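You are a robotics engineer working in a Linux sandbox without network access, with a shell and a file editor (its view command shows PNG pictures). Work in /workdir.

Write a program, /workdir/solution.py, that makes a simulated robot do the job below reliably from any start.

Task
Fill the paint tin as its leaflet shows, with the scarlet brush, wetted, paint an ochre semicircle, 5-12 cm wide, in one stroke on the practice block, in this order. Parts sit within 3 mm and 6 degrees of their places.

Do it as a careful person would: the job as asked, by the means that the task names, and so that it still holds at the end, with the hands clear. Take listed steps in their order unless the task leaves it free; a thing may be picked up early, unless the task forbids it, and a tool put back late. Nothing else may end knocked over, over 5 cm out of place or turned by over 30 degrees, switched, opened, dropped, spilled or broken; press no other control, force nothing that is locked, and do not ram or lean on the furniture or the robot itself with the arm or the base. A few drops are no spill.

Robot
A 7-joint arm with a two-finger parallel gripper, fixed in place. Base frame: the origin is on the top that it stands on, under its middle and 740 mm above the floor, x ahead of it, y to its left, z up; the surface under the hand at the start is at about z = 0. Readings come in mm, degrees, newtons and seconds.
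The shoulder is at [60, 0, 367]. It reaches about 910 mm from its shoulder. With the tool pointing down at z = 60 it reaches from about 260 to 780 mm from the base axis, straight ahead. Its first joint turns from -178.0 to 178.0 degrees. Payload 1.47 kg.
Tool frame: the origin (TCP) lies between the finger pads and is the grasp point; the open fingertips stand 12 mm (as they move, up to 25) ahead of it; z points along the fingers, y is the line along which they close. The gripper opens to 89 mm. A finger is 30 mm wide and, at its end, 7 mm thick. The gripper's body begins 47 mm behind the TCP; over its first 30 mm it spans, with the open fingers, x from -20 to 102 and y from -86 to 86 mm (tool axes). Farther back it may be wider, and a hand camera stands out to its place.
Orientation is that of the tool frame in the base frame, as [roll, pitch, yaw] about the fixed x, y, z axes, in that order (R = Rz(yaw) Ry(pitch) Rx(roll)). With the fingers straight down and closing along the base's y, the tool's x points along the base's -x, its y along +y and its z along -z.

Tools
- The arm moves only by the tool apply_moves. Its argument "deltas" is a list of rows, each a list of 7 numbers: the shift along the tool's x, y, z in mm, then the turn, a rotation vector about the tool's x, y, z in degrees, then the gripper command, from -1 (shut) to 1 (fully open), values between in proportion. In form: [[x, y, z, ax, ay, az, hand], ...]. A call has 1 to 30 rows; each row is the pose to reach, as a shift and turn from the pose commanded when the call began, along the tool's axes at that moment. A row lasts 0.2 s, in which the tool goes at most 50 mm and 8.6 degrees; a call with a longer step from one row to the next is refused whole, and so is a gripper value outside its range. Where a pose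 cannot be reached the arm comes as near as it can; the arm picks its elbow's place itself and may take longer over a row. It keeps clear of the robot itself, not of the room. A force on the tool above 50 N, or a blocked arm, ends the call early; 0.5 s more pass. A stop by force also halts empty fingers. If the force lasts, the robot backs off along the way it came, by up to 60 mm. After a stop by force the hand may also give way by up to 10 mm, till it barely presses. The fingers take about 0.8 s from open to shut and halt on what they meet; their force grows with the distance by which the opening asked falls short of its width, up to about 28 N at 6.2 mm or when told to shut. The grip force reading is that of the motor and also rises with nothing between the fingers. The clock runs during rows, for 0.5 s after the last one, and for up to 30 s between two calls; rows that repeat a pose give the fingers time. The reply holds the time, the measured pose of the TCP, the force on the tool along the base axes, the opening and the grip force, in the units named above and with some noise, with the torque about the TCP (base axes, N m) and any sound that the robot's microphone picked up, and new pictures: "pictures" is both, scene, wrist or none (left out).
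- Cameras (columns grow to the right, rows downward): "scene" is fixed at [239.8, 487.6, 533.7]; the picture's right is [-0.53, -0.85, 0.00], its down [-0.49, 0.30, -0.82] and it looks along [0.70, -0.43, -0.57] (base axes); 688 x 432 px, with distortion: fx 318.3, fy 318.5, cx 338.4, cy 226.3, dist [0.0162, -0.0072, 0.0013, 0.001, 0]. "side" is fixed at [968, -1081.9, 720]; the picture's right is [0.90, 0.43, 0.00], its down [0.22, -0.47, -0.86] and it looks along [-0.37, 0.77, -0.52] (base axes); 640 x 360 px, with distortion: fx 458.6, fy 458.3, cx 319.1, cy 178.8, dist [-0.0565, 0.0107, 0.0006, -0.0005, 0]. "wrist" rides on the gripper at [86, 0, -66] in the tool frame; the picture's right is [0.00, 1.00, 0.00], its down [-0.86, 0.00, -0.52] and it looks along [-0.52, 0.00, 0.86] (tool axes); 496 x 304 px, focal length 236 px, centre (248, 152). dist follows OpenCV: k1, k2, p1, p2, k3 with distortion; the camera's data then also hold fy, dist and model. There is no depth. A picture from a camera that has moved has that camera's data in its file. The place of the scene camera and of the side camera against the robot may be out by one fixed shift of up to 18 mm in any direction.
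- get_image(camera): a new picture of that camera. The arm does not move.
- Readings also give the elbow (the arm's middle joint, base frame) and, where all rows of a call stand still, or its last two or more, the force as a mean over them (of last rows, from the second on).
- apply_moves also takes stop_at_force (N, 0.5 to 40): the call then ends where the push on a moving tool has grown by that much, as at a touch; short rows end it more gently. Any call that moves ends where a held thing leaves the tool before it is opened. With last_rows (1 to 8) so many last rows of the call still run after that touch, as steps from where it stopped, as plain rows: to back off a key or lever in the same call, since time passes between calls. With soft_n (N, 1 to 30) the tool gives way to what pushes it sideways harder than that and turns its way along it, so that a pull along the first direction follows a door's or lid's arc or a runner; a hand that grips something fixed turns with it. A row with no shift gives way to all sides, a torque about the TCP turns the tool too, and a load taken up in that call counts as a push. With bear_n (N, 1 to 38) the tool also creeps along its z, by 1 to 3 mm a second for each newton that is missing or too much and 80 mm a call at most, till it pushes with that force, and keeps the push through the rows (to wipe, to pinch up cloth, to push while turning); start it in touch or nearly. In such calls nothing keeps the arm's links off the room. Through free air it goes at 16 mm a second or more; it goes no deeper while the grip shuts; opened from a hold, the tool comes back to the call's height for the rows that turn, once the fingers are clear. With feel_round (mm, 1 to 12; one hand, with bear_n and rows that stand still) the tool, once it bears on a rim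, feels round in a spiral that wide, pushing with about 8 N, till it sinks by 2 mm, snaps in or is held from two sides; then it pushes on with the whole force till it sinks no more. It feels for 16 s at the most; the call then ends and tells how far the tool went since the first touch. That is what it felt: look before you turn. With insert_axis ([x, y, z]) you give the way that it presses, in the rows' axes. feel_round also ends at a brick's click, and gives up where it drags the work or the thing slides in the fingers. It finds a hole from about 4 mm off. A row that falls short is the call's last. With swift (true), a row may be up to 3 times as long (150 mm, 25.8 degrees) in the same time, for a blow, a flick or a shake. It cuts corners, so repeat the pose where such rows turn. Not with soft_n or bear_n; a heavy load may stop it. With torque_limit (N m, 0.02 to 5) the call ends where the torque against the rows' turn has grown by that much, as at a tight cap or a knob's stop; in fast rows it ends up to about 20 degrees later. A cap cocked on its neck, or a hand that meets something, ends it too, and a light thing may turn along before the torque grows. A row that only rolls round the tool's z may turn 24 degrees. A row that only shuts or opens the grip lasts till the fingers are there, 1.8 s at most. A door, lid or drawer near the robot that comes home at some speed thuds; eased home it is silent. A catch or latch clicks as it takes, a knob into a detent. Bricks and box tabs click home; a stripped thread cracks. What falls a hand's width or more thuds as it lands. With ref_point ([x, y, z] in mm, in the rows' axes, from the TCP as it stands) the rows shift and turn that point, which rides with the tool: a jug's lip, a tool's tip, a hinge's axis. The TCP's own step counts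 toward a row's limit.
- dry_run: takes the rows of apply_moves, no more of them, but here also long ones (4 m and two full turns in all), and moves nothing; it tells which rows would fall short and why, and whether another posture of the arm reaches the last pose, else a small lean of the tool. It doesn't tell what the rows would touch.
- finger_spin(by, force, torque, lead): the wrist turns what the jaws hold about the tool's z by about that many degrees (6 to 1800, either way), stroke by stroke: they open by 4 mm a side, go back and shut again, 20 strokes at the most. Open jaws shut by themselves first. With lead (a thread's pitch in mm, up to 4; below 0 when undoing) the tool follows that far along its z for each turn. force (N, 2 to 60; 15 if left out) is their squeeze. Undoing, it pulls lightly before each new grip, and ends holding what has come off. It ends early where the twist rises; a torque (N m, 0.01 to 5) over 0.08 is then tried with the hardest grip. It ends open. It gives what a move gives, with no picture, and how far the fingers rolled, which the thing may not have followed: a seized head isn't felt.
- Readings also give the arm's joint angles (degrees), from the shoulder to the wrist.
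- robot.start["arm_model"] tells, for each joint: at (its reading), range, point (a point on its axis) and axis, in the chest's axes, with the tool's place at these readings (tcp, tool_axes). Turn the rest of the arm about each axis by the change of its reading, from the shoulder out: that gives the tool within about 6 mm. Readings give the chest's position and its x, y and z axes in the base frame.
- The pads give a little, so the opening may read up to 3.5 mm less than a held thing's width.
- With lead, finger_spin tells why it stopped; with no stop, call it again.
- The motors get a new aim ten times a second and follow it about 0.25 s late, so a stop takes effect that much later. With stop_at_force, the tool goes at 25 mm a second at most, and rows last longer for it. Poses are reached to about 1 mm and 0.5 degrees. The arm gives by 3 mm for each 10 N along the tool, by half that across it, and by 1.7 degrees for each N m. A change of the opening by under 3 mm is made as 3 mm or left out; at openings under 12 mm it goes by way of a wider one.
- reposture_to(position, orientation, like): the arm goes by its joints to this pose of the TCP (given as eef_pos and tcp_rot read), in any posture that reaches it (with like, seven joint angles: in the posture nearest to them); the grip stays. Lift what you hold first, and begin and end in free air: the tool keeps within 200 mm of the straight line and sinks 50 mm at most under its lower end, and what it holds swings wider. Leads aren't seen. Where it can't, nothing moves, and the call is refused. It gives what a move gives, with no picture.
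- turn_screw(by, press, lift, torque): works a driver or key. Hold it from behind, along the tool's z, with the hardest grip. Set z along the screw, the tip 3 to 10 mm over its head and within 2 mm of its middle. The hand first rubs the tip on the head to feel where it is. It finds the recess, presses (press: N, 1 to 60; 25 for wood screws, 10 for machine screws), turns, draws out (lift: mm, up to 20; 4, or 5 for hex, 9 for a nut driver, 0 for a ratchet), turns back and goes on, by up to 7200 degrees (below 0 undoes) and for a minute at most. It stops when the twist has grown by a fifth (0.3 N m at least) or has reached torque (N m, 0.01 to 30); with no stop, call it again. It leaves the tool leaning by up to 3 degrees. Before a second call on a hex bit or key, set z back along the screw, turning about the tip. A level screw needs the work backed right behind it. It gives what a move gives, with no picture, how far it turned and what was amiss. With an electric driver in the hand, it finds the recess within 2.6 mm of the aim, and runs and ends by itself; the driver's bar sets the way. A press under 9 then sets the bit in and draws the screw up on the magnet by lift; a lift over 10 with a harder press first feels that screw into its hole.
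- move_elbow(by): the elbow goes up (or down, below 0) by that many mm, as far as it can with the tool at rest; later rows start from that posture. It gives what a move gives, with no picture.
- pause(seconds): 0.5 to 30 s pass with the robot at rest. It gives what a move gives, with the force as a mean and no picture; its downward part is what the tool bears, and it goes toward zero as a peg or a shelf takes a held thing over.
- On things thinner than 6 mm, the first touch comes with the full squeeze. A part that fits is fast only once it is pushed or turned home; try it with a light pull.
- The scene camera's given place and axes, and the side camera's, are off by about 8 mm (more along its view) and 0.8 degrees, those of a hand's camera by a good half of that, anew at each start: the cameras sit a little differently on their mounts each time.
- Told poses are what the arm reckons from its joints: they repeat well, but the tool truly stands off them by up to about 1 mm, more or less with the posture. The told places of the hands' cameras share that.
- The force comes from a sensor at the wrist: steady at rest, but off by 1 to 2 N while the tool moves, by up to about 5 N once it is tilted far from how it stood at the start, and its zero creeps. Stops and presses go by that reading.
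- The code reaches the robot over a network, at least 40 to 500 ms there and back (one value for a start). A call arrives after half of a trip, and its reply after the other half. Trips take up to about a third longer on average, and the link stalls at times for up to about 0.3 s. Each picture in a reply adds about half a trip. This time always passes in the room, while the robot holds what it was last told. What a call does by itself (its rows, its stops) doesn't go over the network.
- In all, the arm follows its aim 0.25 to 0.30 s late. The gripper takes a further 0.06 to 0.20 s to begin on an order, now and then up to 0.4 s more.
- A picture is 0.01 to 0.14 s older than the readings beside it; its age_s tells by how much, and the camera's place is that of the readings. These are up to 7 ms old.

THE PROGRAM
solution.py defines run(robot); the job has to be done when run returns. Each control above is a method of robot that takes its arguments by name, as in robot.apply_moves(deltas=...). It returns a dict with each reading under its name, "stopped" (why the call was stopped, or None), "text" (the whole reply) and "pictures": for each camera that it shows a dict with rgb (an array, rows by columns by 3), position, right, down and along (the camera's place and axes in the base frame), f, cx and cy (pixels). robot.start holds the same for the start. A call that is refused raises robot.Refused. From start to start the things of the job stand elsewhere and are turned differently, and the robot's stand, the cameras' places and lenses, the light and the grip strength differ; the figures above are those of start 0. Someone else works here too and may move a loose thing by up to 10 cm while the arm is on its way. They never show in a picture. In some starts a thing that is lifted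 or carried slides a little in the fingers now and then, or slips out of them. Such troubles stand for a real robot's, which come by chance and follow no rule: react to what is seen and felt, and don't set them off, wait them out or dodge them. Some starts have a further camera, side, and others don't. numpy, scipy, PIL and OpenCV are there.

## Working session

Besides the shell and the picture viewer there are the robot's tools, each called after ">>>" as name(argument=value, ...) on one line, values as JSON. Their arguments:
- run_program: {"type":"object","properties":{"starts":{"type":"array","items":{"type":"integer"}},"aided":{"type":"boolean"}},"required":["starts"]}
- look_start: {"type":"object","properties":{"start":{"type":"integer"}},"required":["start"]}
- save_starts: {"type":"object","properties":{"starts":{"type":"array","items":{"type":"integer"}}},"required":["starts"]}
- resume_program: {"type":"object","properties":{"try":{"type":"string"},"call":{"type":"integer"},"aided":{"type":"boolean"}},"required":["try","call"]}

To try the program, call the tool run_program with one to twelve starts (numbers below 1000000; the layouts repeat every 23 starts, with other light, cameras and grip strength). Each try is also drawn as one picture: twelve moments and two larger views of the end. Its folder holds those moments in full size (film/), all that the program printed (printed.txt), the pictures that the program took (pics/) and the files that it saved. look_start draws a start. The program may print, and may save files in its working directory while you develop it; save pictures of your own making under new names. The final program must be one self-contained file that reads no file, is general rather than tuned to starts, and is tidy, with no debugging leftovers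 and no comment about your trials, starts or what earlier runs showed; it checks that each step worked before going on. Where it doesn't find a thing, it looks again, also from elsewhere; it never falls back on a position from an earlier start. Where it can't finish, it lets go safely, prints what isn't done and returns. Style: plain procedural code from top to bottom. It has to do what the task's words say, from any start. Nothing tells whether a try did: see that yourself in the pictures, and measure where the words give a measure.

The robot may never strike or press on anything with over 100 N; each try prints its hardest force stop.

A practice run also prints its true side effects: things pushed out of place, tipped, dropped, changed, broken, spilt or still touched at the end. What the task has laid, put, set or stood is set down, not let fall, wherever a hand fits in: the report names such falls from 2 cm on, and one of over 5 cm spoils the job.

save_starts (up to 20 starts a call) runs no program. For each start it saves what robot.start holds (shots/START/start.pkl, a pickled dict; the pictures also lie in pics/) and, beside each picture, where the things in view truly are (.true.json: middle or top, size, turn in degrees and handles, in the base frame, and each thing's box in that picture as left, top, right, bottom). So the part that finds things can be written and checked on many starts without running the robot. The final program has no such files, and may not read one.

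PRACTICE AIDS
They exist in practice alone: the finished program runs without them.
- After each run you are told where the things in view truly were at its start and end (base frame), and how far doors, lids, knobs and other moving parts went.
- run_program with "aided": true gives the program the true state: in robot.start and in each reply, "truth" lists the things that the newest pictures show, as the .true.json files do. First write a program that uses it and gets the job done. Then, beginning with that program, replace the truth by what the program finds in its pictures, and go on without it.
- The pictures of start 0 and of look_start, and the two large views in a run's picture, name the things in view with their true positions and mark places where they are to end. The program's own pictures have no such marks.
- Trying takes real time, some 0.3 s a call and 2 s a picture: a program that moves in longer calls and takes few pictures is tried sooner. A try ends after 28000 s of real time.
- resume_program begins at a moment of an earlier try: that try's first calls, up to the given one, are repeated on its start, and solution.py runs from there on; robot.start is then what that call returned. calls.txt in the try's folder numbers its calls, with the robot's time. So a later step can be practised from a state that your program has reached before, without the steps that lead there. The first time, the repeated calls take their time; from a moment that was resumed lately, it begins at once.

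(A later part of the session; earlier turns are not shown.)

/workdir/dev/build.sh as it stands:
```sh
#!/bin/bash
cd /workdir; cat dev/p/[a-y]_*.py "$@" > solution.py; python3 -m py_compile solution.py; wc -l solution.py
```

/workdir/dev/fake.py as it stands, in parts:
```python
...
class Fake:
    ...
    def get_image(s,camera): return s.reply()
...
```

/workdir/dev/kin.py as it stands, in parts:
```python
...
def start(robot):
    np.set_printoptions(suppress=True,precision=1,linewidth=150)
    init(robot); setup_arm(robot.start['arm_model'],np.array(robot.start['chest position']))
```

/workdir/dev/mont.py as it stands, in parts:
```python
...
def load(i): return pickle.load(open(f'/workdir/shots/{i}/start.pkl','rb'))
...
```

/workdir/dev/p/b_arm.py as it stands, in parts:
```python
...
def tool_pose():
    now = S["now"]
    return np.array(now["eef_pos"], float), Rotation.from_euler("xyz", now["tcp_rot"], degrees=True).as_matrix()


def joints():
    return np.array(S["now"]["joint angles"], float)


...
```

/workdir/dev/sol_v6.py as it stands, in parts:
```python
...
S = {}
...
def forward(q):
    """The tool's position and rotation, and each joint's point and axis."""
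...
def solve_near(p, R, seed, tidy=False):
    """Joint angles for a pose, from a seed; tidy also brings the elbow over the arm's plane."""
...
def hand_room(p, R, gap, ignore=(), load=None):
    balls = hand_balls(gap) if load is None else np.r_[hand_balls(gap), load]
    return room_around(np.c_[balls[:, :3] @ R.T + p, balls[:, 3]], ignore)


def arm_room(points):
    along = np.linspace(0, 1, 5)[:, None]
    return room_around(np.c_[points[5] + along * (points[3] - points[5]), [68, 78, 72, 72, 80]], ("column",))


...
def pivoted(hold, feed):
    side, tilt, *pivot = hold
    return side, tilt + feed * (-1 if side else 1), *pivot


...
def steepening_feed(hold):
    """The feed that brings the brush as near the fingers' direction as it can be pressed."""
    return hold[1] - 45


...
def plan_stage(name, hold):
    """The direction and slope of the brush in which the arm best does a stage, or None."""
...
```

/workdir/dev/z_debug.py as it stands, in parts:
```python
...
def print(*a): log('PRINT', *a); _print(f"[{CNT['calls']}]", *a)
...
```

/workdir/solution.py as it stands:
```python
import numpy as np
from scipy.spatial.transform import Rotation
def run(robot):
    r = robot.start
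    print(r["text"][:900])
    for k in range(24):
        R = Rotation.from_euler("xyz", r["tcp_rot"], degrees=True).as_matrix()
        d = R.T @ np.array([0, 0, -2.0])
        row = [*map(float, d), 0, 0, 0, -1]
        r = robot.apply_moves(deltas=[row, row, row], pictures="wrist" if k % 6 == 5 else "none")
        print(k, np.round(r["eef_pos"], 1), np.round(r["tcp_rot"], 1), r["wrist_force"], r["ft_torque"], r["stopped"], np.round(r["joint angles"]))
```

View /workdir/runs/079_start124/film.png

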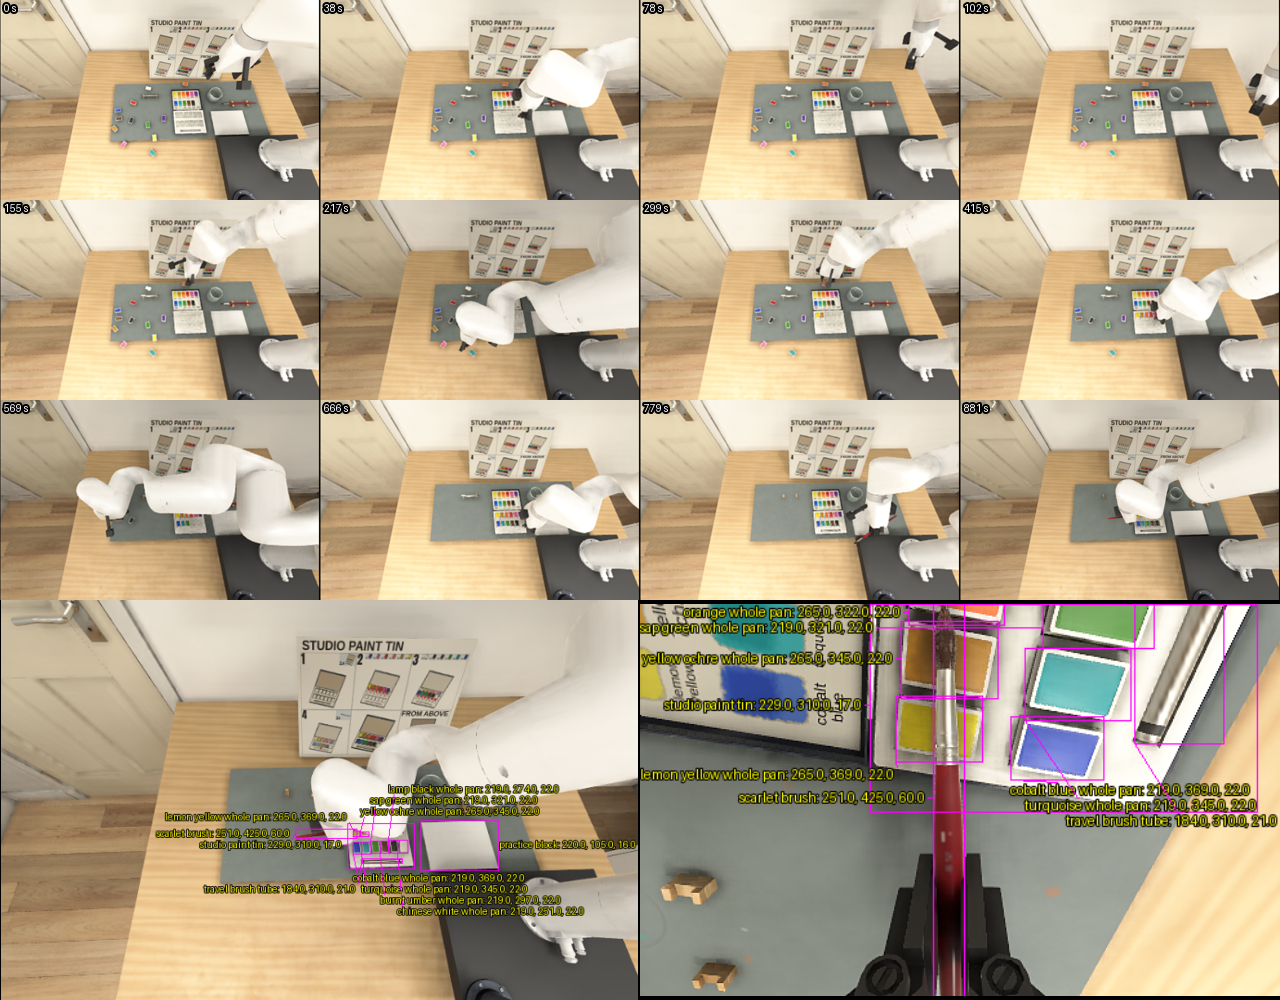

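```bash
cd /workdir && cp dev/sol_v6.py solution.py; ls runs/078_start124/film; ls runs/077_start113/pics | grep png | awk -F_ '$1>380' | tr '\n' ' '; echo; python3 - <<'E'
import cv2
im=cv2.imread('/workdir/runs/079_start124/film/10_779s.png'); print(im.shape)
im2=cv2.imread('/workdir/runs/079_start124/film/11_881s.png')
import numpy as np
cv2.imwrite('/workdir/v/a.png',cv2.resize(np.hstack([im,im2]),None,fx=1.3,fy=1.3))
E
sed -n '370,500p' runs/077_start113/calls.txt | tr '\n' ';'
```

```text
00_0s.png
01_52s.png
02_102s.png
03_173s.png
04_269s.png
05_415s.png
06_631s.png
07_780s.png
08_963s.png
09_1189s.png
10_1461s.png
11_1743s.png
392_wrist.png 395_wrist.png 401_wrist.png 406_wrist.png 410_wrist.png 421_wrist.png 423_wrist.png 425_wrist.png 429_wrist.png 432_wrist.png 439_wrist.png 444_wrist.png 446_wrist.png 450_wrist.png 458_wrist.png 464_wrist.png 468_wrist.png 471_wrist.png 473_wrist.png 475_wrist.png 480_wrist.png 521_wrist.png 523_wrist.png 542_wrist.png 544_wrist.png 546_wrist.png 551_wrist.png 580_wrist.png 582_wrist.png 591_wrist.png 612_wrist.png 614_wrist.png 
(400, 640, 3)
370 680.5 s apply_moves;371 684.1 s reposture_to;372 685.0 s apply_moves;373 687.9 s reposture_to;374 688.8 s apply_moves;375 692.1 s reposture_to;376 693.0 s apply_moves;377 695.9 s reposture_to;378 697.9 s reposture_to;379 698.8 s apply_moves;380 700.4 s apply_moves;381 702.4 s reposture_to;382 703.3 s apply_moves;383 704.5 s apply_moves;384 706.8 s apply_moves;385 708.2 s apply_moves;386 709.7 s apply_moves;387 711.1 s reposture_to;388 712.4 s reposture_to;389 713.3 s apply_moves;390 714.5 s apply_moves;391 719.4 s apply_moves;392 720.7 s apply_moves;393 722.0 s apply_moves;394 722.9 s apply_moves;395 726.8 s reposture_to;396 727.7 s apply_moves;397 729.3 s apply_moves;398 730.7 s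 reposture_to;399 732.1 s reposture_to;400 733.0 s apply_moves;401 734.4 s apply_moves;402 736.5 s apply_moves;403 737.9 s apply_moves;404 739.4 s apply_moves;405 741.1 s reposture_to;406 742.6 s reposture_to;407 743.5 s apply_moves;408 744.6 s apply_moves;409 749.3 s apply_moves;410 750.6 s apply_moves;411 751.9 s apply_moves;412 753.4 s apply_moves;413 754.2 s apply_moves;414 755.7 s pause;415 757.0 s apply_moves;416 760.4 s reposture_to;417 761.3 s apply_moves;418 763.8 s reposture_to;419 765.2 s reposture_to;420 766.9 s apply_moves;421 768.9 s reposture_to;422 769.8 s apply_moves;423 771.4 s reposture_to;424 772.3 s apply_moves;425 783.6 s apply_moves;426 785.7 s reposture_to;427 787.8 s reposture_to;428 788.7 s apply_moves;429 790.2 s apply_moves;430 792.5 s apply_moves;431 794.0 s apply_moves;432 795.5 s apply_moves;433 797.2 s reposture_to;434 799.3 s reposture_to;435 801.7 s reposture_to;436 803.2 s reposture_to;437 804.2 s reposture_to;438 807.0 s apply_moves;439 810.9 s apply_moves;440 812.6 s apply_moves;441 814.2 s reposture_to;442 815.9 s reposture_to;443 821.0 s apply_moves;444 825.9 s apply_moves;445 828.3 s apply_moves;446 833.4 s apply_moves;447 838.3 s apply_moves;448 843.1 s apply_moves;449 848.0 s apply_moves;450 850.7 s apply_moves;451 855.8 s apply_moves;452 860.6 s apply_moves;453 865.5 s apply_moves;454 870.4 s apply_moves;455 875.3 s apply_moves;456 879.0 s apply_moves;457 880.8 s reposture_to;458 881.9 s apply_moves;459 885.0 s apply_moves;460 887.1 s pause;461 889.2 s apply_moves;462 891.6 s reposture_to;463 893.9 s reposture_to;464 894.8 s apply_moves;465 897.9 s reposture_to;466 898.8 s apply_moves;467 900.0 s apply_moves;468 904.6 s apply_moves;469 905.8 s pause;470 907.1 s apply_moves;471 908.9 s reposture_to;472 911.2 s reposture_to;473 913.4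 s reposture_to;474 915.5 s reposture_to;475 917.5 s reposture_to;476 918.8 s reposture_to;477 919.9 s apply_moves;478 926.5 s apply_moves;479 932.8 s apply_moves;480 934.5 s apply_moves;481 936.9 s apply_moves;482 938.4 s reposture_to;483 939.7 s reposture_to;484 940.6 s apply_moves;485 943.5 s reposture_to;486 944.4 s apply_moves;487 946.7 s reposture_to;488 947.6 s apply_moves;489 960.0 s apply_moves;490 962.9 s reposture_to;491 965.0 s reposture_to;492 965.9 s apply_moves;493 967.5 s apply_moves;494 969.8 s apply_moves;495 971.5 s apply_moves;496 972.9 s apply_moves;497 974.7 s reposture_to;498 976.9 s reposture_to;499 979.2 s reposture_to;500 980.6 s reposture_to;
```

View /workdir/v/a.png

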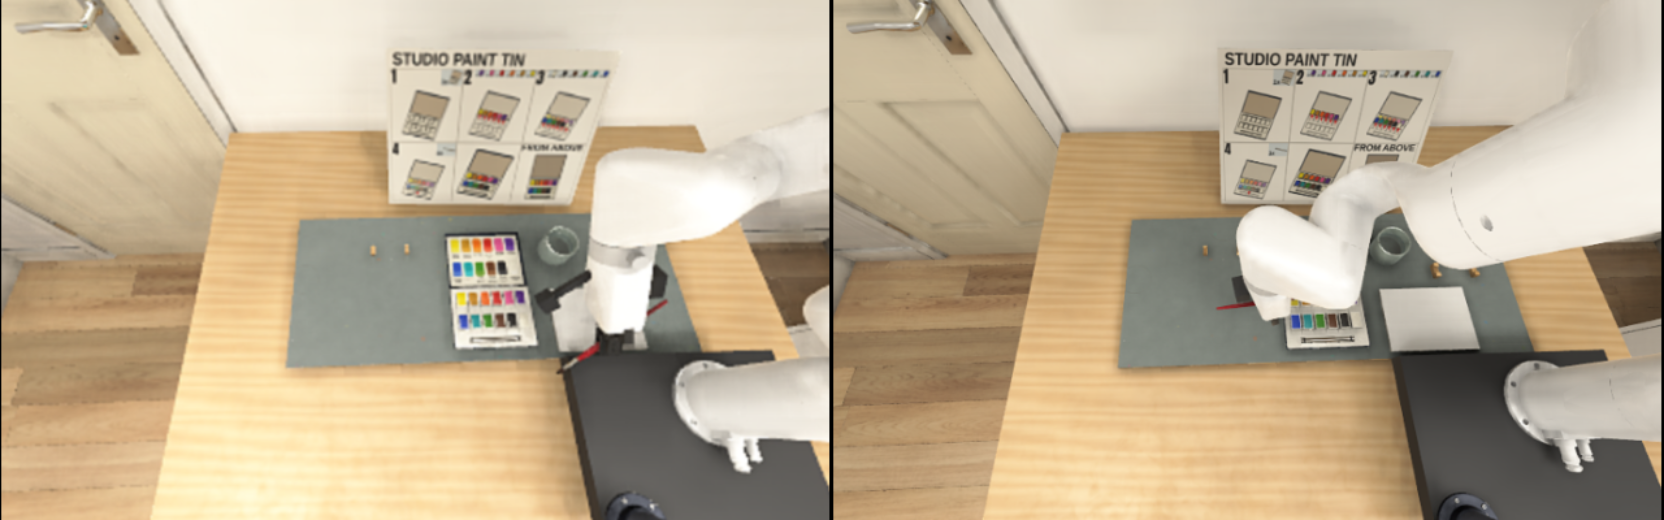

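```bash
cd /workdir && python3 - <<'E'
import glob,re
for d in sorted(glob.glob('runs/0[67]*_start*')):
    try: L=[l.split() for l in open(d+'/calls.txt') if re.match(r'\d+ ',l)]
    except: continue
    t=[float(l[1]) for l in L]; out=[]
    for i in range(1,len(L)-1):
        if L[i][3]=='apply_moves' and 4.7<t[i]-t[i-1]<5.6 and L[i+1][3]=='apply_moves' and 4.6<t[i+1]-t[i]<5.3: out.append(int(L[i][0]))
    if out: print(d,out)
E
cat dev/z_debug.py | head -60
```

```text
runs/068_start90 [467]
runs/074_start101 [398]
runs/074_start86 [1390, 1401, 1451]
runs/074_start93 [472]
runs/076_start86 [430]
runs/077_start103 [490]
runs/077_start106 [515]
runs/077_start108 [416]
runs/077_start109 [411]
runs/077_start110 [453]
runs/077_start113 [443, 446, 447, 448, 451, 452, 453, 454, 507, 532]
runs/078_start124 [390, 393, 394, 395, 398, 399, 400, 401, 454, 457, 458, 459, 462, 463, 464, 465, 518, 521, 522, 523, 526, 527, 528, 529, 532, 533, 534, 535, 536, 587, 590, 591, 592, 644, 647, 648, 649, 701, 704, 705, 706]
runs/079_start124 [390, 393, 394, 395, 398, 399, 400, 401]


# ======== debugging hooks (development only)
import time, pickle, traceback
np.set_printoptions(suppress=True, precision=1, linewidth=170)
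LOG = []; TR = {}; VIEWS = []; CNT = {'calls': 0}
def log(*a): LOG.append(f"[{CNT['calls']} t{S['now']['time']:.0f}] " + ' '.join(str(x) for x in a))
def tl(p): return to_local(S['tin'], p).round(1)
def nearest_truth(p):
    c = [(np.linalg.norm(np.array(t['centre'])[:2] - p[:2]), n) for n, t in TR.items()]
    if not c: return ''
    d, n = min(c); t = TR[n]
    return f"| {n[:14]} d{np.array(t['centre']) - p} tilt {t['tilt']} yaw {t['yaw']}"
def hook(name, after):
    f = globals()[name]
    def g(*a, **k):
        try: r = f(*a, **k)
        except Trouble as e:
            log(name, 'TROUBLE', e); raise
        if after: after(r, *a, **k)
        return r
    globals()[name] = g
def _cmd(r, name, **k):
    CNT['calls'] += 1
    for t in r.get('truth') or []: TR[t['name']] = t
    if r['stopped'] and not k.get('stop_at_force'): log('STOPPED', name, r['stopped'])
    if r.get('sound'): log('SOUND', r['sound'])
hook('command', _cmd)
def _look(v):
    VIEWS.append({**{k: x for k, x in v.items() if k != 'slopes'}, 'rgb': v['rgb'].astype('u1'), 'truth': dict(TR), 'call': CNT['calls'], 'tin': S.get('tin'), 'seated': set(S['seated'])}); v['n'] = len(VIEWS) - 1
hook('look', _look)
hook('examine', lambda r, p: log('examine', tl(p), f'v{len(VIEWS)-1}', None if r is None else (r['colour'], round(tilt_of(r['pose'])), round(heading(r['pose'][1][:, 0]))), '' if r is None else nearest_truth(r['pose'][0])))
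hook('is_upright', lambda r, p: log('upright', r, f'v{len(VIEWS)-1}'))
hook('check_pan', lambda r, pan, v: log('check_pan', pan['colour'], f"v{v['n']}", round(heading(pan['pose'][1][:, 0]), 1), nearest_truth(pan['pose'][0])))
hook('turning_plan', lambda r, pan: log('turning', pan['colour'], round(tilt_of(pan['pose'])), r and (np.round(r['grip'], 1).tolist(), r['laying tilt'], r['gap'], round(r['cost'], 1), r['hover'].round())))
def _mv(r, p, R=None, step=30, **k):
    if k.get('stop_at_force'): log('  down err(tool)', tool_pose()[1].T @ (tool_pose()[0] - p), 'rot', rotation_vector(R.T @ tool_pose()[1]) if R is not None else '', 'stopped' if r else '')
hook('move_to', _mv)
hook('take', lambda r, reach, w: log('took', opening(), S['now']['grasp_force']))
def brush_truth():
    r = S['robot'].get_image(camera='wrist')
    return [(t['centre'], t['tilt'], t['yaw']) for t in r.get('truth') or [] if 'scarlet' in t['name']]
def in_hand(tag):
    if not TR: return
    (c, tilt, yaw), = brush_truth() or [(None, 0, 0)]
    if c is None: return log('inhand', tag, 'unseen')
    tool = tool_pose(); s = np.radians(90 - tilt); d = about_z(yaw) @ [np.cos(s), 0, np.sin(s)]
    b = brush_balls(S['hold']); want = unit(b[-1, :3] - b[0, :3]); d = min((tool[1].T @ (d * [k, k, 1]) for k in (1, -1)), key=lambda v: -abs(v @ want)); d = d * np.sign(d @ want)
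    c = to_local(tool, c)
    log('inhand', tag, 'mid', c, 'model', b[8, :3], 'angle', round(np.degrees(np.arctan(d[2] / d[0])), 1), 'model', round(np.degrees(np.arctan(want[2] / want[0])), 1), 'tip err', c - 100 * d - b[0, :3], opening())
for _n in ('take_brush', 'steepen_brush', 'take_up_paint', 'make_stroke'): hook(_n, lambda r, *a, _n=_n: in_hand(_n))
hook('take_brush', lambda r, l: log('brush grip', np.round(S['hold'], 1).tolist(), joints().round()))
hook('go_to_stage', lambda r, n: log('stage', n, r['yaw'], r['slope'], round(r['cost']), r['hover'].round(), np.round(S['hold'], 1).tolist()))
hook('run_rows', lambda r, poses, **k: k.get('stop_at_force', 0) >= 15 and log('rows', r, S['now']['wrist_force'], tool_pose()[0] - poses[-1][0]))
def _shows(r):
    log('painted', r, f'v{len(VIEWS)-1}'); v = {**VIEWS[-1], 'rgb': VIEWS[-1]['rgb']}
    cv2.imwrite('blk.png', seen_at(v, level_grid(S['block'], -BLOCK, BLOCK, PAPER_TOP, 0.5))[0][:, :, ::-1].astype('u1'))
hook('semicircle_shows', _shows)
hook('find_again', lambda r, n, d: log('found', n, tl(S[n][0]), round(heading(S[n][1][:, 0]), 1), f"v{r['n']}", nearest_truth(S[n][0])))
hook('refine_thing', lambda r, n, vs, p, z=None, **k: z and log('refine', n, round(r[0], 2), to_local(p, r[1][0])))
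```

```bash
cd /workdir && cat > dev/z_sw.py <<'E'


import pickle
np.set_printoptions(suppress=True, precision=0, linewidth=170)
_swing, _command, _wet = swing_to, command, wet_brush
def command(name, **k):
    try:
        return _command(name, **k)
    except Trouble as e:
        print("REFUSED", round(S["now"]["time"]), str(e)[:330]); raise
def swing_to(q):
    b = joints(); r = _swing(q)
    if np.abs(joints() - q).max() > 6 or S["held"] == "brush":
        print("swing", round(S["now"]["time"]), "from", b, "to", q, "got", joints(), "p", tool_pose()[0], r)
    return r
def wet_brush():
    pickle.dump({k: v for k, v in S.items() if k not in ("robot", "numbers", "survey", "now")} | {"now": {k: v for k, v in S["now"].items() if k != "pictures"}}, open("state.pkl", "wb"))
    _wet()
    raise SystemExit
_run = run
def run(robot):
    try: _run(robot)
    except SystemExit: pass
E
dev/build.sh dev/z_sw.py
```

```text
2279 solution.py
```

>>> run_program(starts=[124], aided=true)

```text
start 124: the program ran to its end; ended at 770 s after 392 calls; force stops 0; side effects: none; picture: runs/080_start124/film.png
truly, at the start (base frame, mm): studio paint tin middle [230.0, 310.0, 17.0], turned -90.0 degrees; lemon yellow whole pan middle [154.0, 492.0, 18.0], turned -86.0 degrees; yellow ochre whole pan middle [205.0, 689.0, 18.0], turned -49.0 degrees; orange whole pan middle [452.0, 306.0, 18.0], turned -17.0 degrees; cadmium red whole pan middle [343.0, 601.0, 18.0], turned -24.0 degrees; rose whole pan middle [131.0, 641.0, 12.0], turned -126.0 degrees; violet whole pan middle [251.0, 442.0, 18.0], turned -94.0 degrees; cobalt blue whole pan middle [301.0, 680.0, 18.0], turned -172.0 degrees; turquoise whole pan middle [86.0, 504.0, 6.0],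 turned -45.0 degrees; sap green whole pan middle [219.0, 524.0, 18.0], turned -83.0 degrees; burnt umber whole pan middle [256.0, 672.0, 18.0], turned 4.0 degrees; lamp black whole pan middle [245.0, 608.0, 18.0], turned -112.0 degrees; chinese white whole pan middle [429.0, 519.0, 18.0], turned -16.0 degrees; travel brush tube middle [381.0, 510.0, 24.0], turned -90.0 degrees; scarlet brush middle [320.0, 35.0, 27.0], turned 90.0 degrees; practice block middle [220.0, 105.0, 16.0], turned -90.0 degrees
truly, at the end (base frame, mm): studio paint tin middle [230.0, 309.0, 17.0], turned -90.0 degrees; lemon yellow whole pan middle [265.0, 369.0, 22.0], turned -90.0 degrees; yellow ochre whole pan middle [265.0, 345.0, 22.0], turned -90.0 degrees; orange whole pan middle [265.0, 321.0, 22.0], turned -90.0 degrees; cadmium red whole pan middle [265.0, 297.0, 22.0], turned 90.0 degrees; rose whole pan middle [265.0, 274.0, 22.0], turned -90.0 degrees; violet whole pan middle [266.0, 249.0, 22.0], turned 90.0 degrees; cobalt blue whole pan middle [219.0, 368.0, 22.0], turned 90.0 degrees; turquoise whole pan middle [219.0, 345.0, 22.0], turned -90.0 degrees; sap green whole pan middle [219.0, 321.0, 22.0], turned -90.0 degrees; burnt umber whole pan middle [219.0, 297.0, 22.0], turned 90.0 degrees; lamp black whole pan middle [219.0, 273.0, 22.0], turned 90.0 degrees; chinese white whole pan middle [219.0, 250.0, 22.0], turned -90.0 degrees; travel brush tube middle [184.0, 310.0, 20.0], turned -90.0 degrees; scarlet brush middle [320.0, 143.0, 157.0], turned -161.0 degrees; practice block middle [220.0, 105.0, 16.0], turned -90.0 degrees
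swing 72 from [ 37.  -2.   2. 157.   4.  -5.  -3.] to [ 13.  -1.   1. 145.   8.  25. -51.] got [ 26.  -2. -12. 145.   7.  25. -50.] p [484. 112. 209.] False
swing 650 from [ 58.   7.  -0. 164.   1.   9. 146.] to [ 58.  28.   0. 134.  -0. -13.  -0.] got [ 61.  29.  -7. 134. -22. -13.  20.] p [352. 466. 119.] False
swing 696 from [   5.   10.    1.  138.   32.   53. -146.] to [ -21.   -4.   -1.  162.   45.   42. -149.] got [  -9.   -4.  -12.  162.   45.   41. -148.] p [319. -18. 127.] False
swing 712 from [  -9.   -4.  -12.  162.   44.   41. -148.] to [  6.   0.  -8. 161.  -3.  36. -86.] got [ -2.   0.  -0. 161.  -3.  36. -86.] p [292. -13. 100.] False
swing 724 from [ 20.   8.  -3. 160. -50.  27. -25.] to [ 20.   3.  -1. 162. -44.  30. -30.] got [ 20.   3.  -2. 162. -44.  30. -30.] p [319.  43.  95.] False
swing 726 from [ 20.   3.  -2. 162. -44.  30. -30.] to [ 45.   3.   1. 157. -26.  30. -43.] got [ 32.   3.  14. 157. -28.  30. -42.] p [286. 194. 107.] False
swing 728 from [ 32.   3.  14. 157. -28.  30. -42.] to [ 71.   5.   1. 152. -10.  28. -55.] got [ 71.   5.   1. 152. -10.  27. -55.] p [173. 321. 119.] False
swing 729 from [ 71.   5.   1. 152. -10.  27. -55.] to [ 97.   7.   2. 148.   6.  24. -67.] got [ 93.   7.   5. 148.   5.  24. -66.] p [ -2. 380. 131.] False
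swing 731 from [ 93.   7.   5. 148.   5.  24. -66.] to [ 96.  11.   2. 148.   6.  21. -68.] got [ 93.  11.   5. 148.   5.  21. -66.] p [ -0. 381. 111.] False
swing 742 from [  -7.   72.   60.  146.   15.   23. -130.] to [ -11.   67.   67.  150.   18.   25. -125.] got [ -11.   68.   67.  150.   17.   25. -125.] p [ -1. 381. 156.] False
swing 744 from [ -11.   68.   67.  150.   17.   25. -125.] to [-31.  24.  85. 157.  30.  50. -94.] got [-31.  26.  85. 157.  28.  49. -93.] p [ 59. 276. 170.] False
REFUSED 744 reposture_to was refused: it found no way there; nothing moved
swing 756 from [-31.  26.  85. 157.  28.  49. -93.] to [ -8. -15.  52. 154.  32.  70. -74.] got [-23. -23.  68. 153.  39.  76. -80.] p [162. 199. 183.] False
swing 758 from [-23. -23.  68. 153.  39.  76. -80.] to [ 16. -15.  18. 154.  11.  60. -31.] got [ 17. -15.  18. 154.  11.  60. -31.] p [258. 157. 195.] False
swing 760 from [ 17. -15.  18. 154.  11.  60. -31.] to [ 28. -19.  -0. 157.   1.  47.   8.] got [ 28. -20.   0. 157.   1.  47.   7.] p [318. 142. 208.] False
swing 761 from [ 28. -20.   0. 157.   1.  47.   7.] to [ 28. -11.  -0. 160.   1.  37.   7.] got [ 28. -12.   0. 160.   2.  37.   7.] p [318. 142. 162.] False
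```

```bash
cd /workdir && cp dev/sol_v6.py solution.py; cat dev/t83.py; grep -n "def free_places" -A14 solution.py; grep -n "free_places(" solution.py; grep -n "def plan_reach" -A32 solution.py; grep -n "def withdraw" -A16 solution.py
```

```text
__name__='x'; exec(open('dev/t14.py').read())
def margins(p):
    q=p['hover']; qs=[]
    for pose in p['poses']:
        q=solve_near(*pose,q); qs.append(q)
    qs=np.array(qs); low,high=S['arm']['range'].T; m=np.minimum(qs-low,high-qs).min(axis=0)
    return f"m{m.min():.0f}(j{m.argmin()+1})"
for i in map(int,sys.argv[1:]):
    setup(i); t=time.time()
    for p in list(S['pans']): forget_pan(p)
    S['seated']=set(range(12)); set_tin(S['tin']); drop_box('tube'); note_rests('brush'); S['brush home']=S['brush']; out=[]
    try:
        plan=min(painting_grips(),key=lambda p:p["cost"]); out.append(f"{S['figure place']} t{plan['hold'][1]}"); set_opening(30); travel(plan['hover']); drop_box('brush'); set_opening(10); S['width']=0; keep_brush(plan['hold'])
        steepen_brush()
        for n in list(STAGES)[1:]:
            p=go_to_stage(n); out.append(f"{n} y{wrap(p['yaw']-heading(S['tin'][1][:,0])):.0f} s{p['slope']} c{p['cost']:.0f} {margins(p)}")
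            if n=='stroke': out.append(f"chat {chatter(stroke_path(0,p['yaw'],p['slope']),p['yaw']):.2f}"); run_rows(p['poses'])
            keep_brush(pivoted(S['hold'],{'dip':0,'rub':6,'stroke':STROKE_FEED-1}[n]))
        move_by(UP*25); return_brush()
    except Trouble as e: out.append(str(e))
    print(i,round(time.time()-t),' | '.join(out),flush=True)
1421:def free_places(clearance):
1422-    """Level places on the mat or in front of it, with room round them and in easy reach, nearest first."""
1423-    here, places = tool_pose()[0], []
1424-    for place in to_base(S["mat"], grid_points(np.arange(-360, 361, 20), np.arange(-280, 141, 20), (0,))):
1425-        above = np.array([[*place[:2], 18, clearance], [*place[:2], 140, 115]])
1426-        if (320 < np.linalg.norm((place - S["shoulder"])[:2]) < 600
1427-                and room_around(above, ("table", "mat", "clutter")) > 0
1428-                and on_mat(place, clearance) == on_mat(place, -clearance)):
1429-            places.append(place + UP * MAT_TOP * on_mat(place))
1430-    return sorted(places, key=lambda place: np.linalg.norm(place - here) + np.linalg.norm(place - S["tin"][0]))
1431-
1432-
1433-def set_aside(tilt, clearance=50):
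1434-    """Lay what is held on a free place, with the tool at a tilt: the place.
1435-
1421:def free_places(clearance):
1440:    for place in free_places(clearance)[:60]:
2063:    for S["free place"] in free_places(60)[:24:2]:
1351:def plan_reach(p, R, gap, ignore=(), load=None, top=HOVER):
1352-    """How to come down to a pose with the fingers at an opening, or None where the arm cannot."""
1353-    ignore = (*ignore, "clutter")
1354-    q = posture_for(p, R, gap, ignore)
1355-    if q is not None:
1356-        rise = max(top + lowest(R, gap, load) - p[2], 12)
1357-        for way in (UP - R[2, 1] * R[:, 1], -R[:, 2]):
1358-            lift = way * rise / way[2]
1359-            hover = follow_poses(q, [(p + lift * t, R) for t in (0.1, 0.25, 0.5, 0.75, 1)], gap, ignore)
1360-            if hover is not None and posture_room(hover, gap, (), load) > 2:
1361-                return {"tool": (p, R), "gap": gap, "lift": lift, "hover": hover, "load": load}
1362-    return None
1363-
1364-
1365-def hover_over(reach):
1366-    """Go to the top of a reach with empty fingers, and take a picture there."""
1367-    set_opening(reach["gap"])
1368-    travel(reach["hover"])
1369-    return look()
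1370-
1371-
1372-def take(reach, width):
1373-    """Come down on a thing, shut the fingers on it and lift it."""
1374-    p, R = reach["tool"]
1375-    move_to(p + reach["lift"], R)
1376-    S["way out"] = p + reach["lift"]
1377-    if move_to(p, R, 5, stop_at_force=5):
1378-        raise Trouble("the fingers met something on the way down")
1379-    set_opening(0)
1380-    if abs(opening() - width) > 2:
1381-        set_opening(reach["gap"])
1382-        raise Trouble("the fingers did not shut on the thing")
1383-    S["load"], S["width"] = reach["load"], opening()
1393:def withdraw(step=20):
1394-    if S["way out"] is not None:
1395-        move_to(S["way out"], None, step)
1396-        S["way out"] = None
1397-
1398-
1399-def touch_down(p, R, force, beyond=4.0):
1400-    """Lower what is held towards a pose until it touches: how far above the pose that was."""
1401-    move_to(np.array([p[0], p[1], tool_pose()[0][2]]), R)
1402-    move_to(p - beyond * UP, R, 1.5, stop_at_force=force)
1403-    check_hold()
1404-    return tool_pose()[0][2] - p[2]
1405-
1406-
1407-def let_go(gap):
1408-    set_opening(gap)
1409-    S["load"] = S["held"] = None
```

View /workdir/runs/080_start124/film.png

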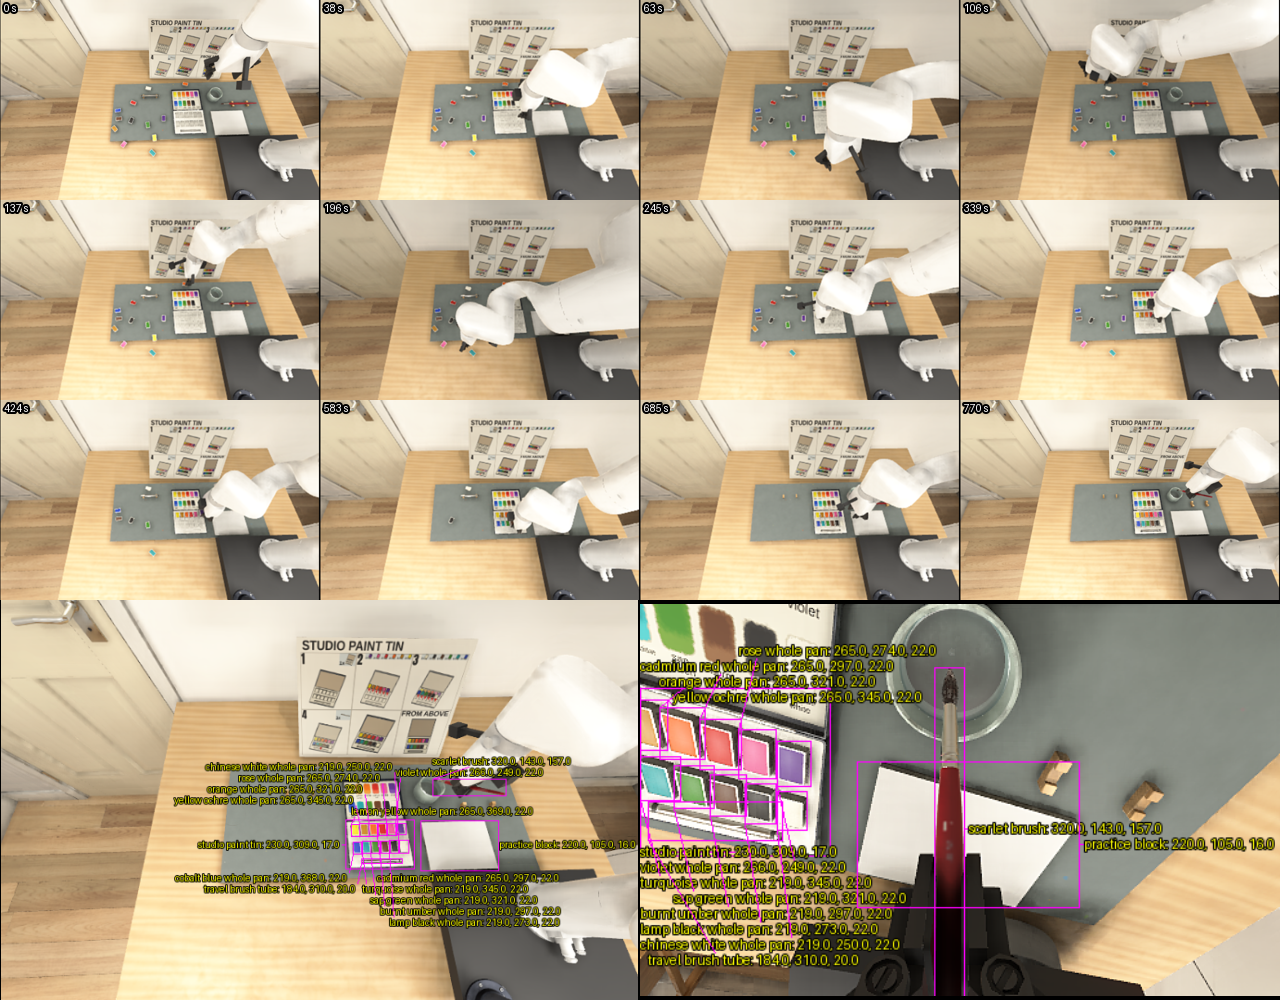

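```bash
cd /workdir && cat dev/t14.py | head -40; cat dev/fake.py | head -60; cat > dev/t91.py <<'E'
import pickle,sys
exec(open('/workdir/dev/sol_v6.py').read())
np.set_printoptions(suppress=True, precision=0, linewidth=170)
S.update(pickle.load(open('/workdir/runs/080_start124/state.pkl','rb'))); S['packed']={}
print(S['hold'],S['free place'],S['arm']['range'])
side,tilt,*pv=S['hold']
for t0 in (0,-10,-19,-22,-26,-31):
    h=(side,t0,*pv)
    if abs(pivoted(h,steepening_feed(h))[1]-tilt)<1e-6: print('t0?',t0)
S['now']['joint angles']=[20,3,-2,162,-44,30,-30]
for t0 in (-10,-19,-22):
    h=(side,t0,*pv); p=plan_stage('steepen',h)
    print(t0,p['yaw'],p['slope'],p['cost'],p['hover'])
    q=p['hover']
    for pose in p['poses'][::3]:
        q=solve_near(*pose,q); P=forward(q)[2]
        print('   ',q,pose[0],'elbow',P[3],'wrist',P[5],'arm room',round(arm_room(P)),'hand',round(hand_room(*pose,10,('clutter','table','mat'))))
E
python3 dev/t91.py
```

```text
exec(open('dev/off.py').read()); exec(open('dev/fake.py').read())
# planning with true poses
def setup(i):
    T,tin=fake(i); r=S['robot']; begin(r); set_tin(tin); room_obstacles(); keep_above(CLUTTER_TOP)
    S['mat']=(to_base(tin,[0,75,0]),tin[1]); S['mat half']=np.array([400,160.]); box_between('mat',S['mat'],[-400,-160,0],[400,160,12],.5); leaflet_box(tin,-220,220,266)
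    for n,xy in (('block',(205,-10)),('cup',(150,140)),('tube',(-200,150)),('brush',(275,90))): set_thing(n,(to_base(tin,[*xy,0]),tin[1]))
    for k,n in enumerate(NAMES):
        t=T[n+' whole pan']; R=about_z(t['yaw']); c=np.array(t['centre'],float); l=to_local(tin,c)
        if t['tilt'] in (90,180): R=R@about_y(t['tilt']); c[2]=round(c[2]-4)//12*12+(9.5 if t['tilt']==90 else 5.5)
        elif t['tilt']: R=turn(tin[1][:,0],t['tilt']*(1 if l[1]<0 else -1))@R; c[2]=np.abs(R[2])@PAN
        else: c[2]=t['foot_top_z'][0]+5.5
        note_pan((c,R),k)
    return T
if __name__=='__main__':
  for i in map(int,sys.argv[1:]):
    setup(i); out=[]; t=time.time()
    for k in range(12):
        pan=pan_for(k); plan=direct_plan(k,pan) or turning_plan(pan)
        if plan is None: out.append(f'{k}:NONE'); forget_pan(pan); continue
        try:
            set_opening(plan['gap']); travel(plan['hover']); forget_pan(pan); S['load']=plan['load']; S['width']=0; set_opening(pan_width(plan['grip'][0]))
            if 'side' in plan: carry_to(plan_seating(k,plan['side'],S['load'])); S['way out']=None; S['load']=None
            else:
                pl=set_aside(plan['laying tilt']); out.append(f"{k}:t{tilt_of(pan['pose']):.0f} g{np.round(plan['grip']).astype(int).tolist()} l{plan['laying tilt']:.0f} c{plan['cost']:.0f}")
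        except Trouble as e: out.append(f'{k}:{e}'); S['load']=None
        S['seated'].add(k); set_tin(S['tin'])
    print(i,round(time.time()-t),S['robot'].calls,' | '.join(out))
# kinematic stand-in for the robot (planning tests)
class Fake:
    class Refused(Exception): pass
    def __init__(s,start):
        s.start=start; s.q=np.array(start['joint angles'],float); s.gap=88.8; s.calls=0; s.minroom=99; s.log=[]
    def reply(s,stopped=None):
        p,R=forward(s.q)[:2]; s.calls+=1
        return {'eef_pos':p.tolist(),'tcp_rot':Rotation.from_matrix(R).as_euler('xyz',degrees=True).tolist(),'joint angles':s.q.tolist(),'finger_gap':s.gap,'stopped':stopped,'wrist_force':[0,0,0],'grasp_force':0,
          'pictures':{'wrist':{'rgb':np.zeros((304,496,3),'u1'),'position':p+R@CAMERA_AT,'right':(R@CAMERA_AXES)[:,0],'down':(R@CAMERA_AXES)[:,1],'along':(R@CAMERA_AXES)[:,2],'f':236,'cx':248,'cy':152}}}
    def reposture_to(s,position,orientation,like):
        s.q=np.array(like,float); return s.reply()
    def apply_moves(s,deltas,**k):
        p0,R0=forward(s.q)[:2]
        for r in deltas:
            q=solve_near(p0+R0@r[:3],R0@turn(r[3:6],1),s.q)
            if q is None: print('ROW UNREACHABLE'); break
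            s.q=q; s.gap=(r[6]+1)*44.5
        return s.reply()
    def get_image(s,camera): return s.reply()
def fake(i):
    st=offline(i); S['robot']=Fake(st); T=truth(i); t=T['studio paint tin']
    return T,flat_pose(*t['centre'][:2],t['yaw'])
(180, 45, 11.333333333333334, 13.21, 86.66666666666667) [ 85. 350.   0.] [[-175.  175.]
 [-116.  118.]
 [-175.  175.]
 [  -3.  181.]
 [-175.  175.]
 [ -95.  178.]
 [-175.  175.]]
t0? 0
t0? -10
t0? -19
t0? -22
t0? -26
t0? -31
-10 20 -21 67.42652806395488 [  95.    6.    4.  155.   27.   23. -127.]
    [  93.   17.    7.  153.   37.   14. -136.] [ -2. 319.  54.] elbow [ 46. 137. 631.] wrist [ 10. 267. 307.] arm room 1 hand 42
    [  80.   21.   13.  148.   44.   25. -149.] [ -0. 319.  51.] elbow [ 74. 151. 623.] wrist [ 44. 294. 304.] arm room 40 hand 46
    [  73.   26.   12.  143.   45.   36. -157.] [  1. 320.  48.] elbow [100. 168. 609.] wrist [ 85. 319. 292.] arm room 77 hand 49
    [  68.   32.   11.  136.   44.   48. -162.] [  2. 320.  44.] elbow [126. 189. 587.] wrist [125. 340. 270.] arm room 103 hand 52
    [  63.   40.   11.  129.   42.   59. -165.] [  2. 320.  41.] elbow [154. 209. 557.] wrist [163. 357. 239.] arm room 125 hand 46
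    [  60.   49.   11.  121.   41.   70. -166.] [  1. 320.  38.] elbow [181. 225. 519.] wrist [195. 371. 200.] arm room 97 hand 26
-19 340 -25 67.57552858745979 [ 93.  10.   5. 149.  14.  19. -75.]
    [ 92.  20.   7. 147.  17.  10. -78.] [  0. 381.  62.] elbow [ 48. 151. 623.] wrist [ 13. 297. 306.] arm room 15 hand 99
    [  57.   26.   37.  149.   37.    4. -107.] [  2. 380.  59.] elbow [123. 157. 612.] wrist [ 34. 291. 300.] arm room 45 hand 94
    [  32.   39.   54.  149.   42.    2. -125.] [  4. 380.  56.] elbow [216. 146. 574.] wrist [ 72. 289. 288.] arm room 82 hand 89
    [  18.   52.   57.  147.   39.    5. -136.] [  5. 380.  52.] elbow [285. 117. 523.] wrist [115. 283. 264.] arm room 98 hand 68
    [   9.   63.   54.  144.   35.   14. -144.] [  4. 380.  48.] elbow [325.  87. 472.] wrist [156. 277. 229.] arm room 69 hand 45
    [   5.   73.   50.  138.   31.   26. -149.] [  3. 380.  44.] elbow [345.  64. 423.] wrist [191. 270. 184.] arm room 38 hand 18
-22 340 -25 64.5487174930828 [ 96.  11.   2. 148.   6.  21. -68.]
    [ 96.  20.   3. 146.   8.  12. -69.] [ -0. 381.  63.] elbow [ 42. 150. 624.] wrist [ 13. 301. 308.] arm room 14 hand 101
    [ 61.  25.  34. 149.  29.   4. -98.] [  2. 380.  60.] elbow [114. 156. 614.] wrist [ 34. 289. 299.] arm room 41 hand 95
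    [  32.   39.   53.  150.   33.    1. -116.] [  4. 380.  56.] elbow [213. 146. 577.] wrist [ 71. 283. 286.] arm room 78 hand 90
    [  17.   53.   57.  149.   29.    3. -128.] [  5. 380.  52.] elbow [288. 114. 520.] wrist [114. 276. 261.] arm room 98 hand 71
    [   7.   65.   54.  145.   25.   12. -136.] [  5. 380.  48.] elbow [332.  77. 461.] wrist [155. 269. 226.] arm room 63 hand 46
    [   1.   76.   50.  139.   22.   23. -142.] [  3. 380.  44.] elbow [351.  48. 405.] wrist [190. 263. 179.] arm room 30 hand 18
```

```bash
cd /workdir; cat > solution.py <<'E'
def run(robot):
    print(robot.start["text"][:420])
    robot.get_image(camera="wrist")
E
```

```text
(no output)
```

>>> resume_program(try="078_start124", call=392)

```text
start 124: the program ran to its end; ended at 775 s after 1 calls; force stops 0; side effects: none; picture: runs/081_start124/film.png
truly, at the start (base frame, mm): studio paint tin middle [230.0, 310.0, 17.0], turned -90.0 degrees; lemon yellow whole pan middle [154.0, 492.0, 18.0], turned -86.0 degrees; yellow ochre whole pan middle [205.0, 689.0, 18.0], turned -49.0 degrees; orange whole pan middle [452.0, 306.0, 18.0], turned -17.0 degrees; cadmium red whole pan middle [343.0, 601.0, 18.0], turned -24.0 degrees; rose whole pan middle [131.0, 641.0, 12.0], turned -126.0 degrees; violet whole pan middle [251.0, 442.0, 18.0], turned -94.0 degrees; cobalt blue whole pan middle [301.0, 680.0, 18.0], turned -172.0 degrees; turquoise whole pan middle [86.0, 504.0, 6.0], turned -45.0 degrees; sap green whole pan middle [219.0, 524.0, 18.0], turned -83.0 degrees; burnt umber whole pan middle [256.0, 672.0, 18.0], turned 4.0 degrees; lamp black whole pan middle [245.0, 608.0, 18.0], turned -112.0 degrees; chinese white whole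 pan middle [429.0, 519.0, 18.0], turned -16.0 degrees; travel brush tube middle [381.0, 510.0, 24.0], turned -90.0 degrees; scarlet brush middle [320.0, 35.0, 27.0], turned 90.0 degrees; practice block middle [220.0, 105.0, 16.0], turned -90.0 degrees
truly, at the end (base frame, mm): studio paint tin middle [229.0, 310.0, 17.0], turned -90.0 degrees; lemon yellow whole pan middle [265.0, 369.0, 22.0], turned -90.0 degrees; yellow ochre whole pan middle [265.0, 345.0, 22.0], turned -90.0 degrees; orange whole pan middle [265.0, 322.0, 22.0], turned -90.0 degrees; cadmium red whole pan middle [265.0, 298.0, 22.0], turned 90.0 degrees; rose whole pan middle [265.0, 274.0, 22.0], turned -90.0 degrees; violet whole pan middle [265.0, 251.0, 22.0], turned 90.0 degrees; cobalt blue whole pan middle [219.0, 369.0, 22.0], turned 90.0 degrees; turquoise whole pan middle [219.0, 345.0, 22.0], turned -90.0 degrees; sap green whole pan middle [219.0, 321.0, 22.0], turned -90.0 degrees; burnt umber whole pan middle [219.0, 297.0, 22.0], turned 90.0 degrees; lamp black whole pan middle [219.0, 274.0, 22.0], turned 91.0 degrees; chinese white whole pan middle [219.0, 251.0, 22.0], turned -89.0 degrees; travel brush tube middle [184.0, 310.0, 21.0], turned -90.0 degrees; scarlet brush middle [158.0, 199.0, 178.0], turned -113.0 degrees; practice block middle [220.0, 105.0, 16.0], turned -90.0 degrees
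time: 774.2
eef_pos: [160.4, 196.3, 181.5]
tcp_rot: [-145.1, 2.5, 95.1]
wrist_force: [0.9, -0.1, -0.2]
ft_torque: [0.0, 0.12, -0.02]
finger_gap: 9.7
grasp_force: 27.5
joint angles: [-74.3, 20.7, 116.3, 156.1, 3.4, 61.5, -48.5]
elbow: [126.9, -66.1, 648.8]
joints allow a turn about the tool's z of: [230.0, -190.0]
chest position: [-0.0, -0.1, 367.0]
chest axes: [[1.0, 0.0, 0.0], [0.0, 1.0, 0.0], [0.0, 0.0, 1.0]]
```

>>> resume_program(try="078_start124", call=397)

```text
start 124: the program ran to its end; ended at 797 s after 1 calls; force stops 0; side effects: none; picture: runs/082_start124/film.png
truly, at the start (base frame, mm): studio paint tin middle [230.0, 310.0, 17.0], turned -90.0 degrees; lemon yellow whole pan middle [154.0, 492.0, 18.0], turned -86.0 degrees; yellow ochre whole pan middle [205.0, 689.0, 18.0], turned -49.0 degrees; orange whole pan middle [452.0, 306.0, 18.0], turned -17.0 degrees; cadmium red whole pan middle [343.0, 601.0, 18.0], turned -24.0 degrees; rose whole pan middle [131.0, 641.0, 12.0], turned -126.0 degrees; violet whole pan middle [251.0, 442.0, 18.0], turned -94.0 degrees; cobalt blue whole pan middle [301.0, 680.0, 18.0], turned -172.0 degrees; turquoise whole pan middle [86.0, 504.0, 6.0], turned -45.0 degrees; sap green whole pan middle [219.0, 524.0, 18.0], turned -83.0 degrees; burnt umber whole pan middle [256.0, 672.0, 18.0], turned 4.0 degrees; lamp black whole pan middle [245.0, 608.0, 18.0], turned -112.0 degrees; chinese white whole pan middle [429.0, 519.0, 18.0], turned -16.0 degrees; travel brush tube middle [381.0, 510.0, 24.0], turned -90.0 degrees; scarlet brush middle [320.0, 35.0, 27.0], turned 90.0 degrees; practice block middle [220.0, 105.0, 16.0], turned -90.0 degrees
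truly, at the end (base frame, mm): studio paint tin middle [229.0, 310.0, 17.0], turned -90.0 degrees; lemon yellow whole pan middle [265.0, 369.0, 22.0], turned -90.0 degrees; yellow ochre whole pan middle [265.0, 345.0, 22.0], turned -90.0 degrees; orange whole pan middle [265.0, 322.0, 22.0], turned -90.0 degrees; cadmium red whole pan middle [265.0, 298.0, 22.0], turned 90.0 degrees; rose whole pan middle [265.0, 274.0, 22.0], turned -90.0 degrees; violet whole pan middle [265.0, 251.0, 22.0], turned 90.0 degrees; cobalt blue whole pan middle [219.0, 369.0, 22.0], turned 90.0 degrees; turquoise whole pan middle [219.0, 345.0, 22.0], turned -90.0 degrees; sap green whole pan middle [219.0, 321.0, 22.0], turned -90.0 degrees; burnt umber whole pan middle [219.0, 297.0, 22.0], turned 90.0 degrees; lamp black whole pan middle [219.0, 274.0, 22.0], turned 91.0 degrees; chinese white whole pan middle [219.0, 251.0, 22.0], turned -89.0 degrees; travel brush tube middle [184.0, 310.0, 21.0], turned -90.0 degrees; scarlet brush middle [256.0, 154.0, 187.0], turned -134.0 degrees; practice block middle [220.0, 105.0, 16.0], turned -90.0 degrees
time: 796.8
eef_pos: [257.8, 154.7, 193.7]
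tcp_rot: [-168.0, 15.7, 58.8]
wrist_force: [0.9, -0.4, -0.2]
ft_torque: [0.04, 0.13, -0.03]
finger_gap: 9.7
grasp_force: 27.5
joint angles: [-88.2, 26.0, 121.2, 153.5, -18.0, 61.6, -6.1]
elbow: [107.9, -102.1, 641.8]
joints allow a turn about the tool's z of: [200.0, -210.0]
chest position: [-0.0, -0.1, 367.0]
chest axes: [[1.0, 0.0, 0.0], [0.0, 1.0, 0.0], [0.0, 0.0, 1.0]]
```

```bash
cd /workdir && cp dev/sol_v6.py solution.py; ls runs | tail -3
```

```text
080_start124
081_start124
082_start124
```

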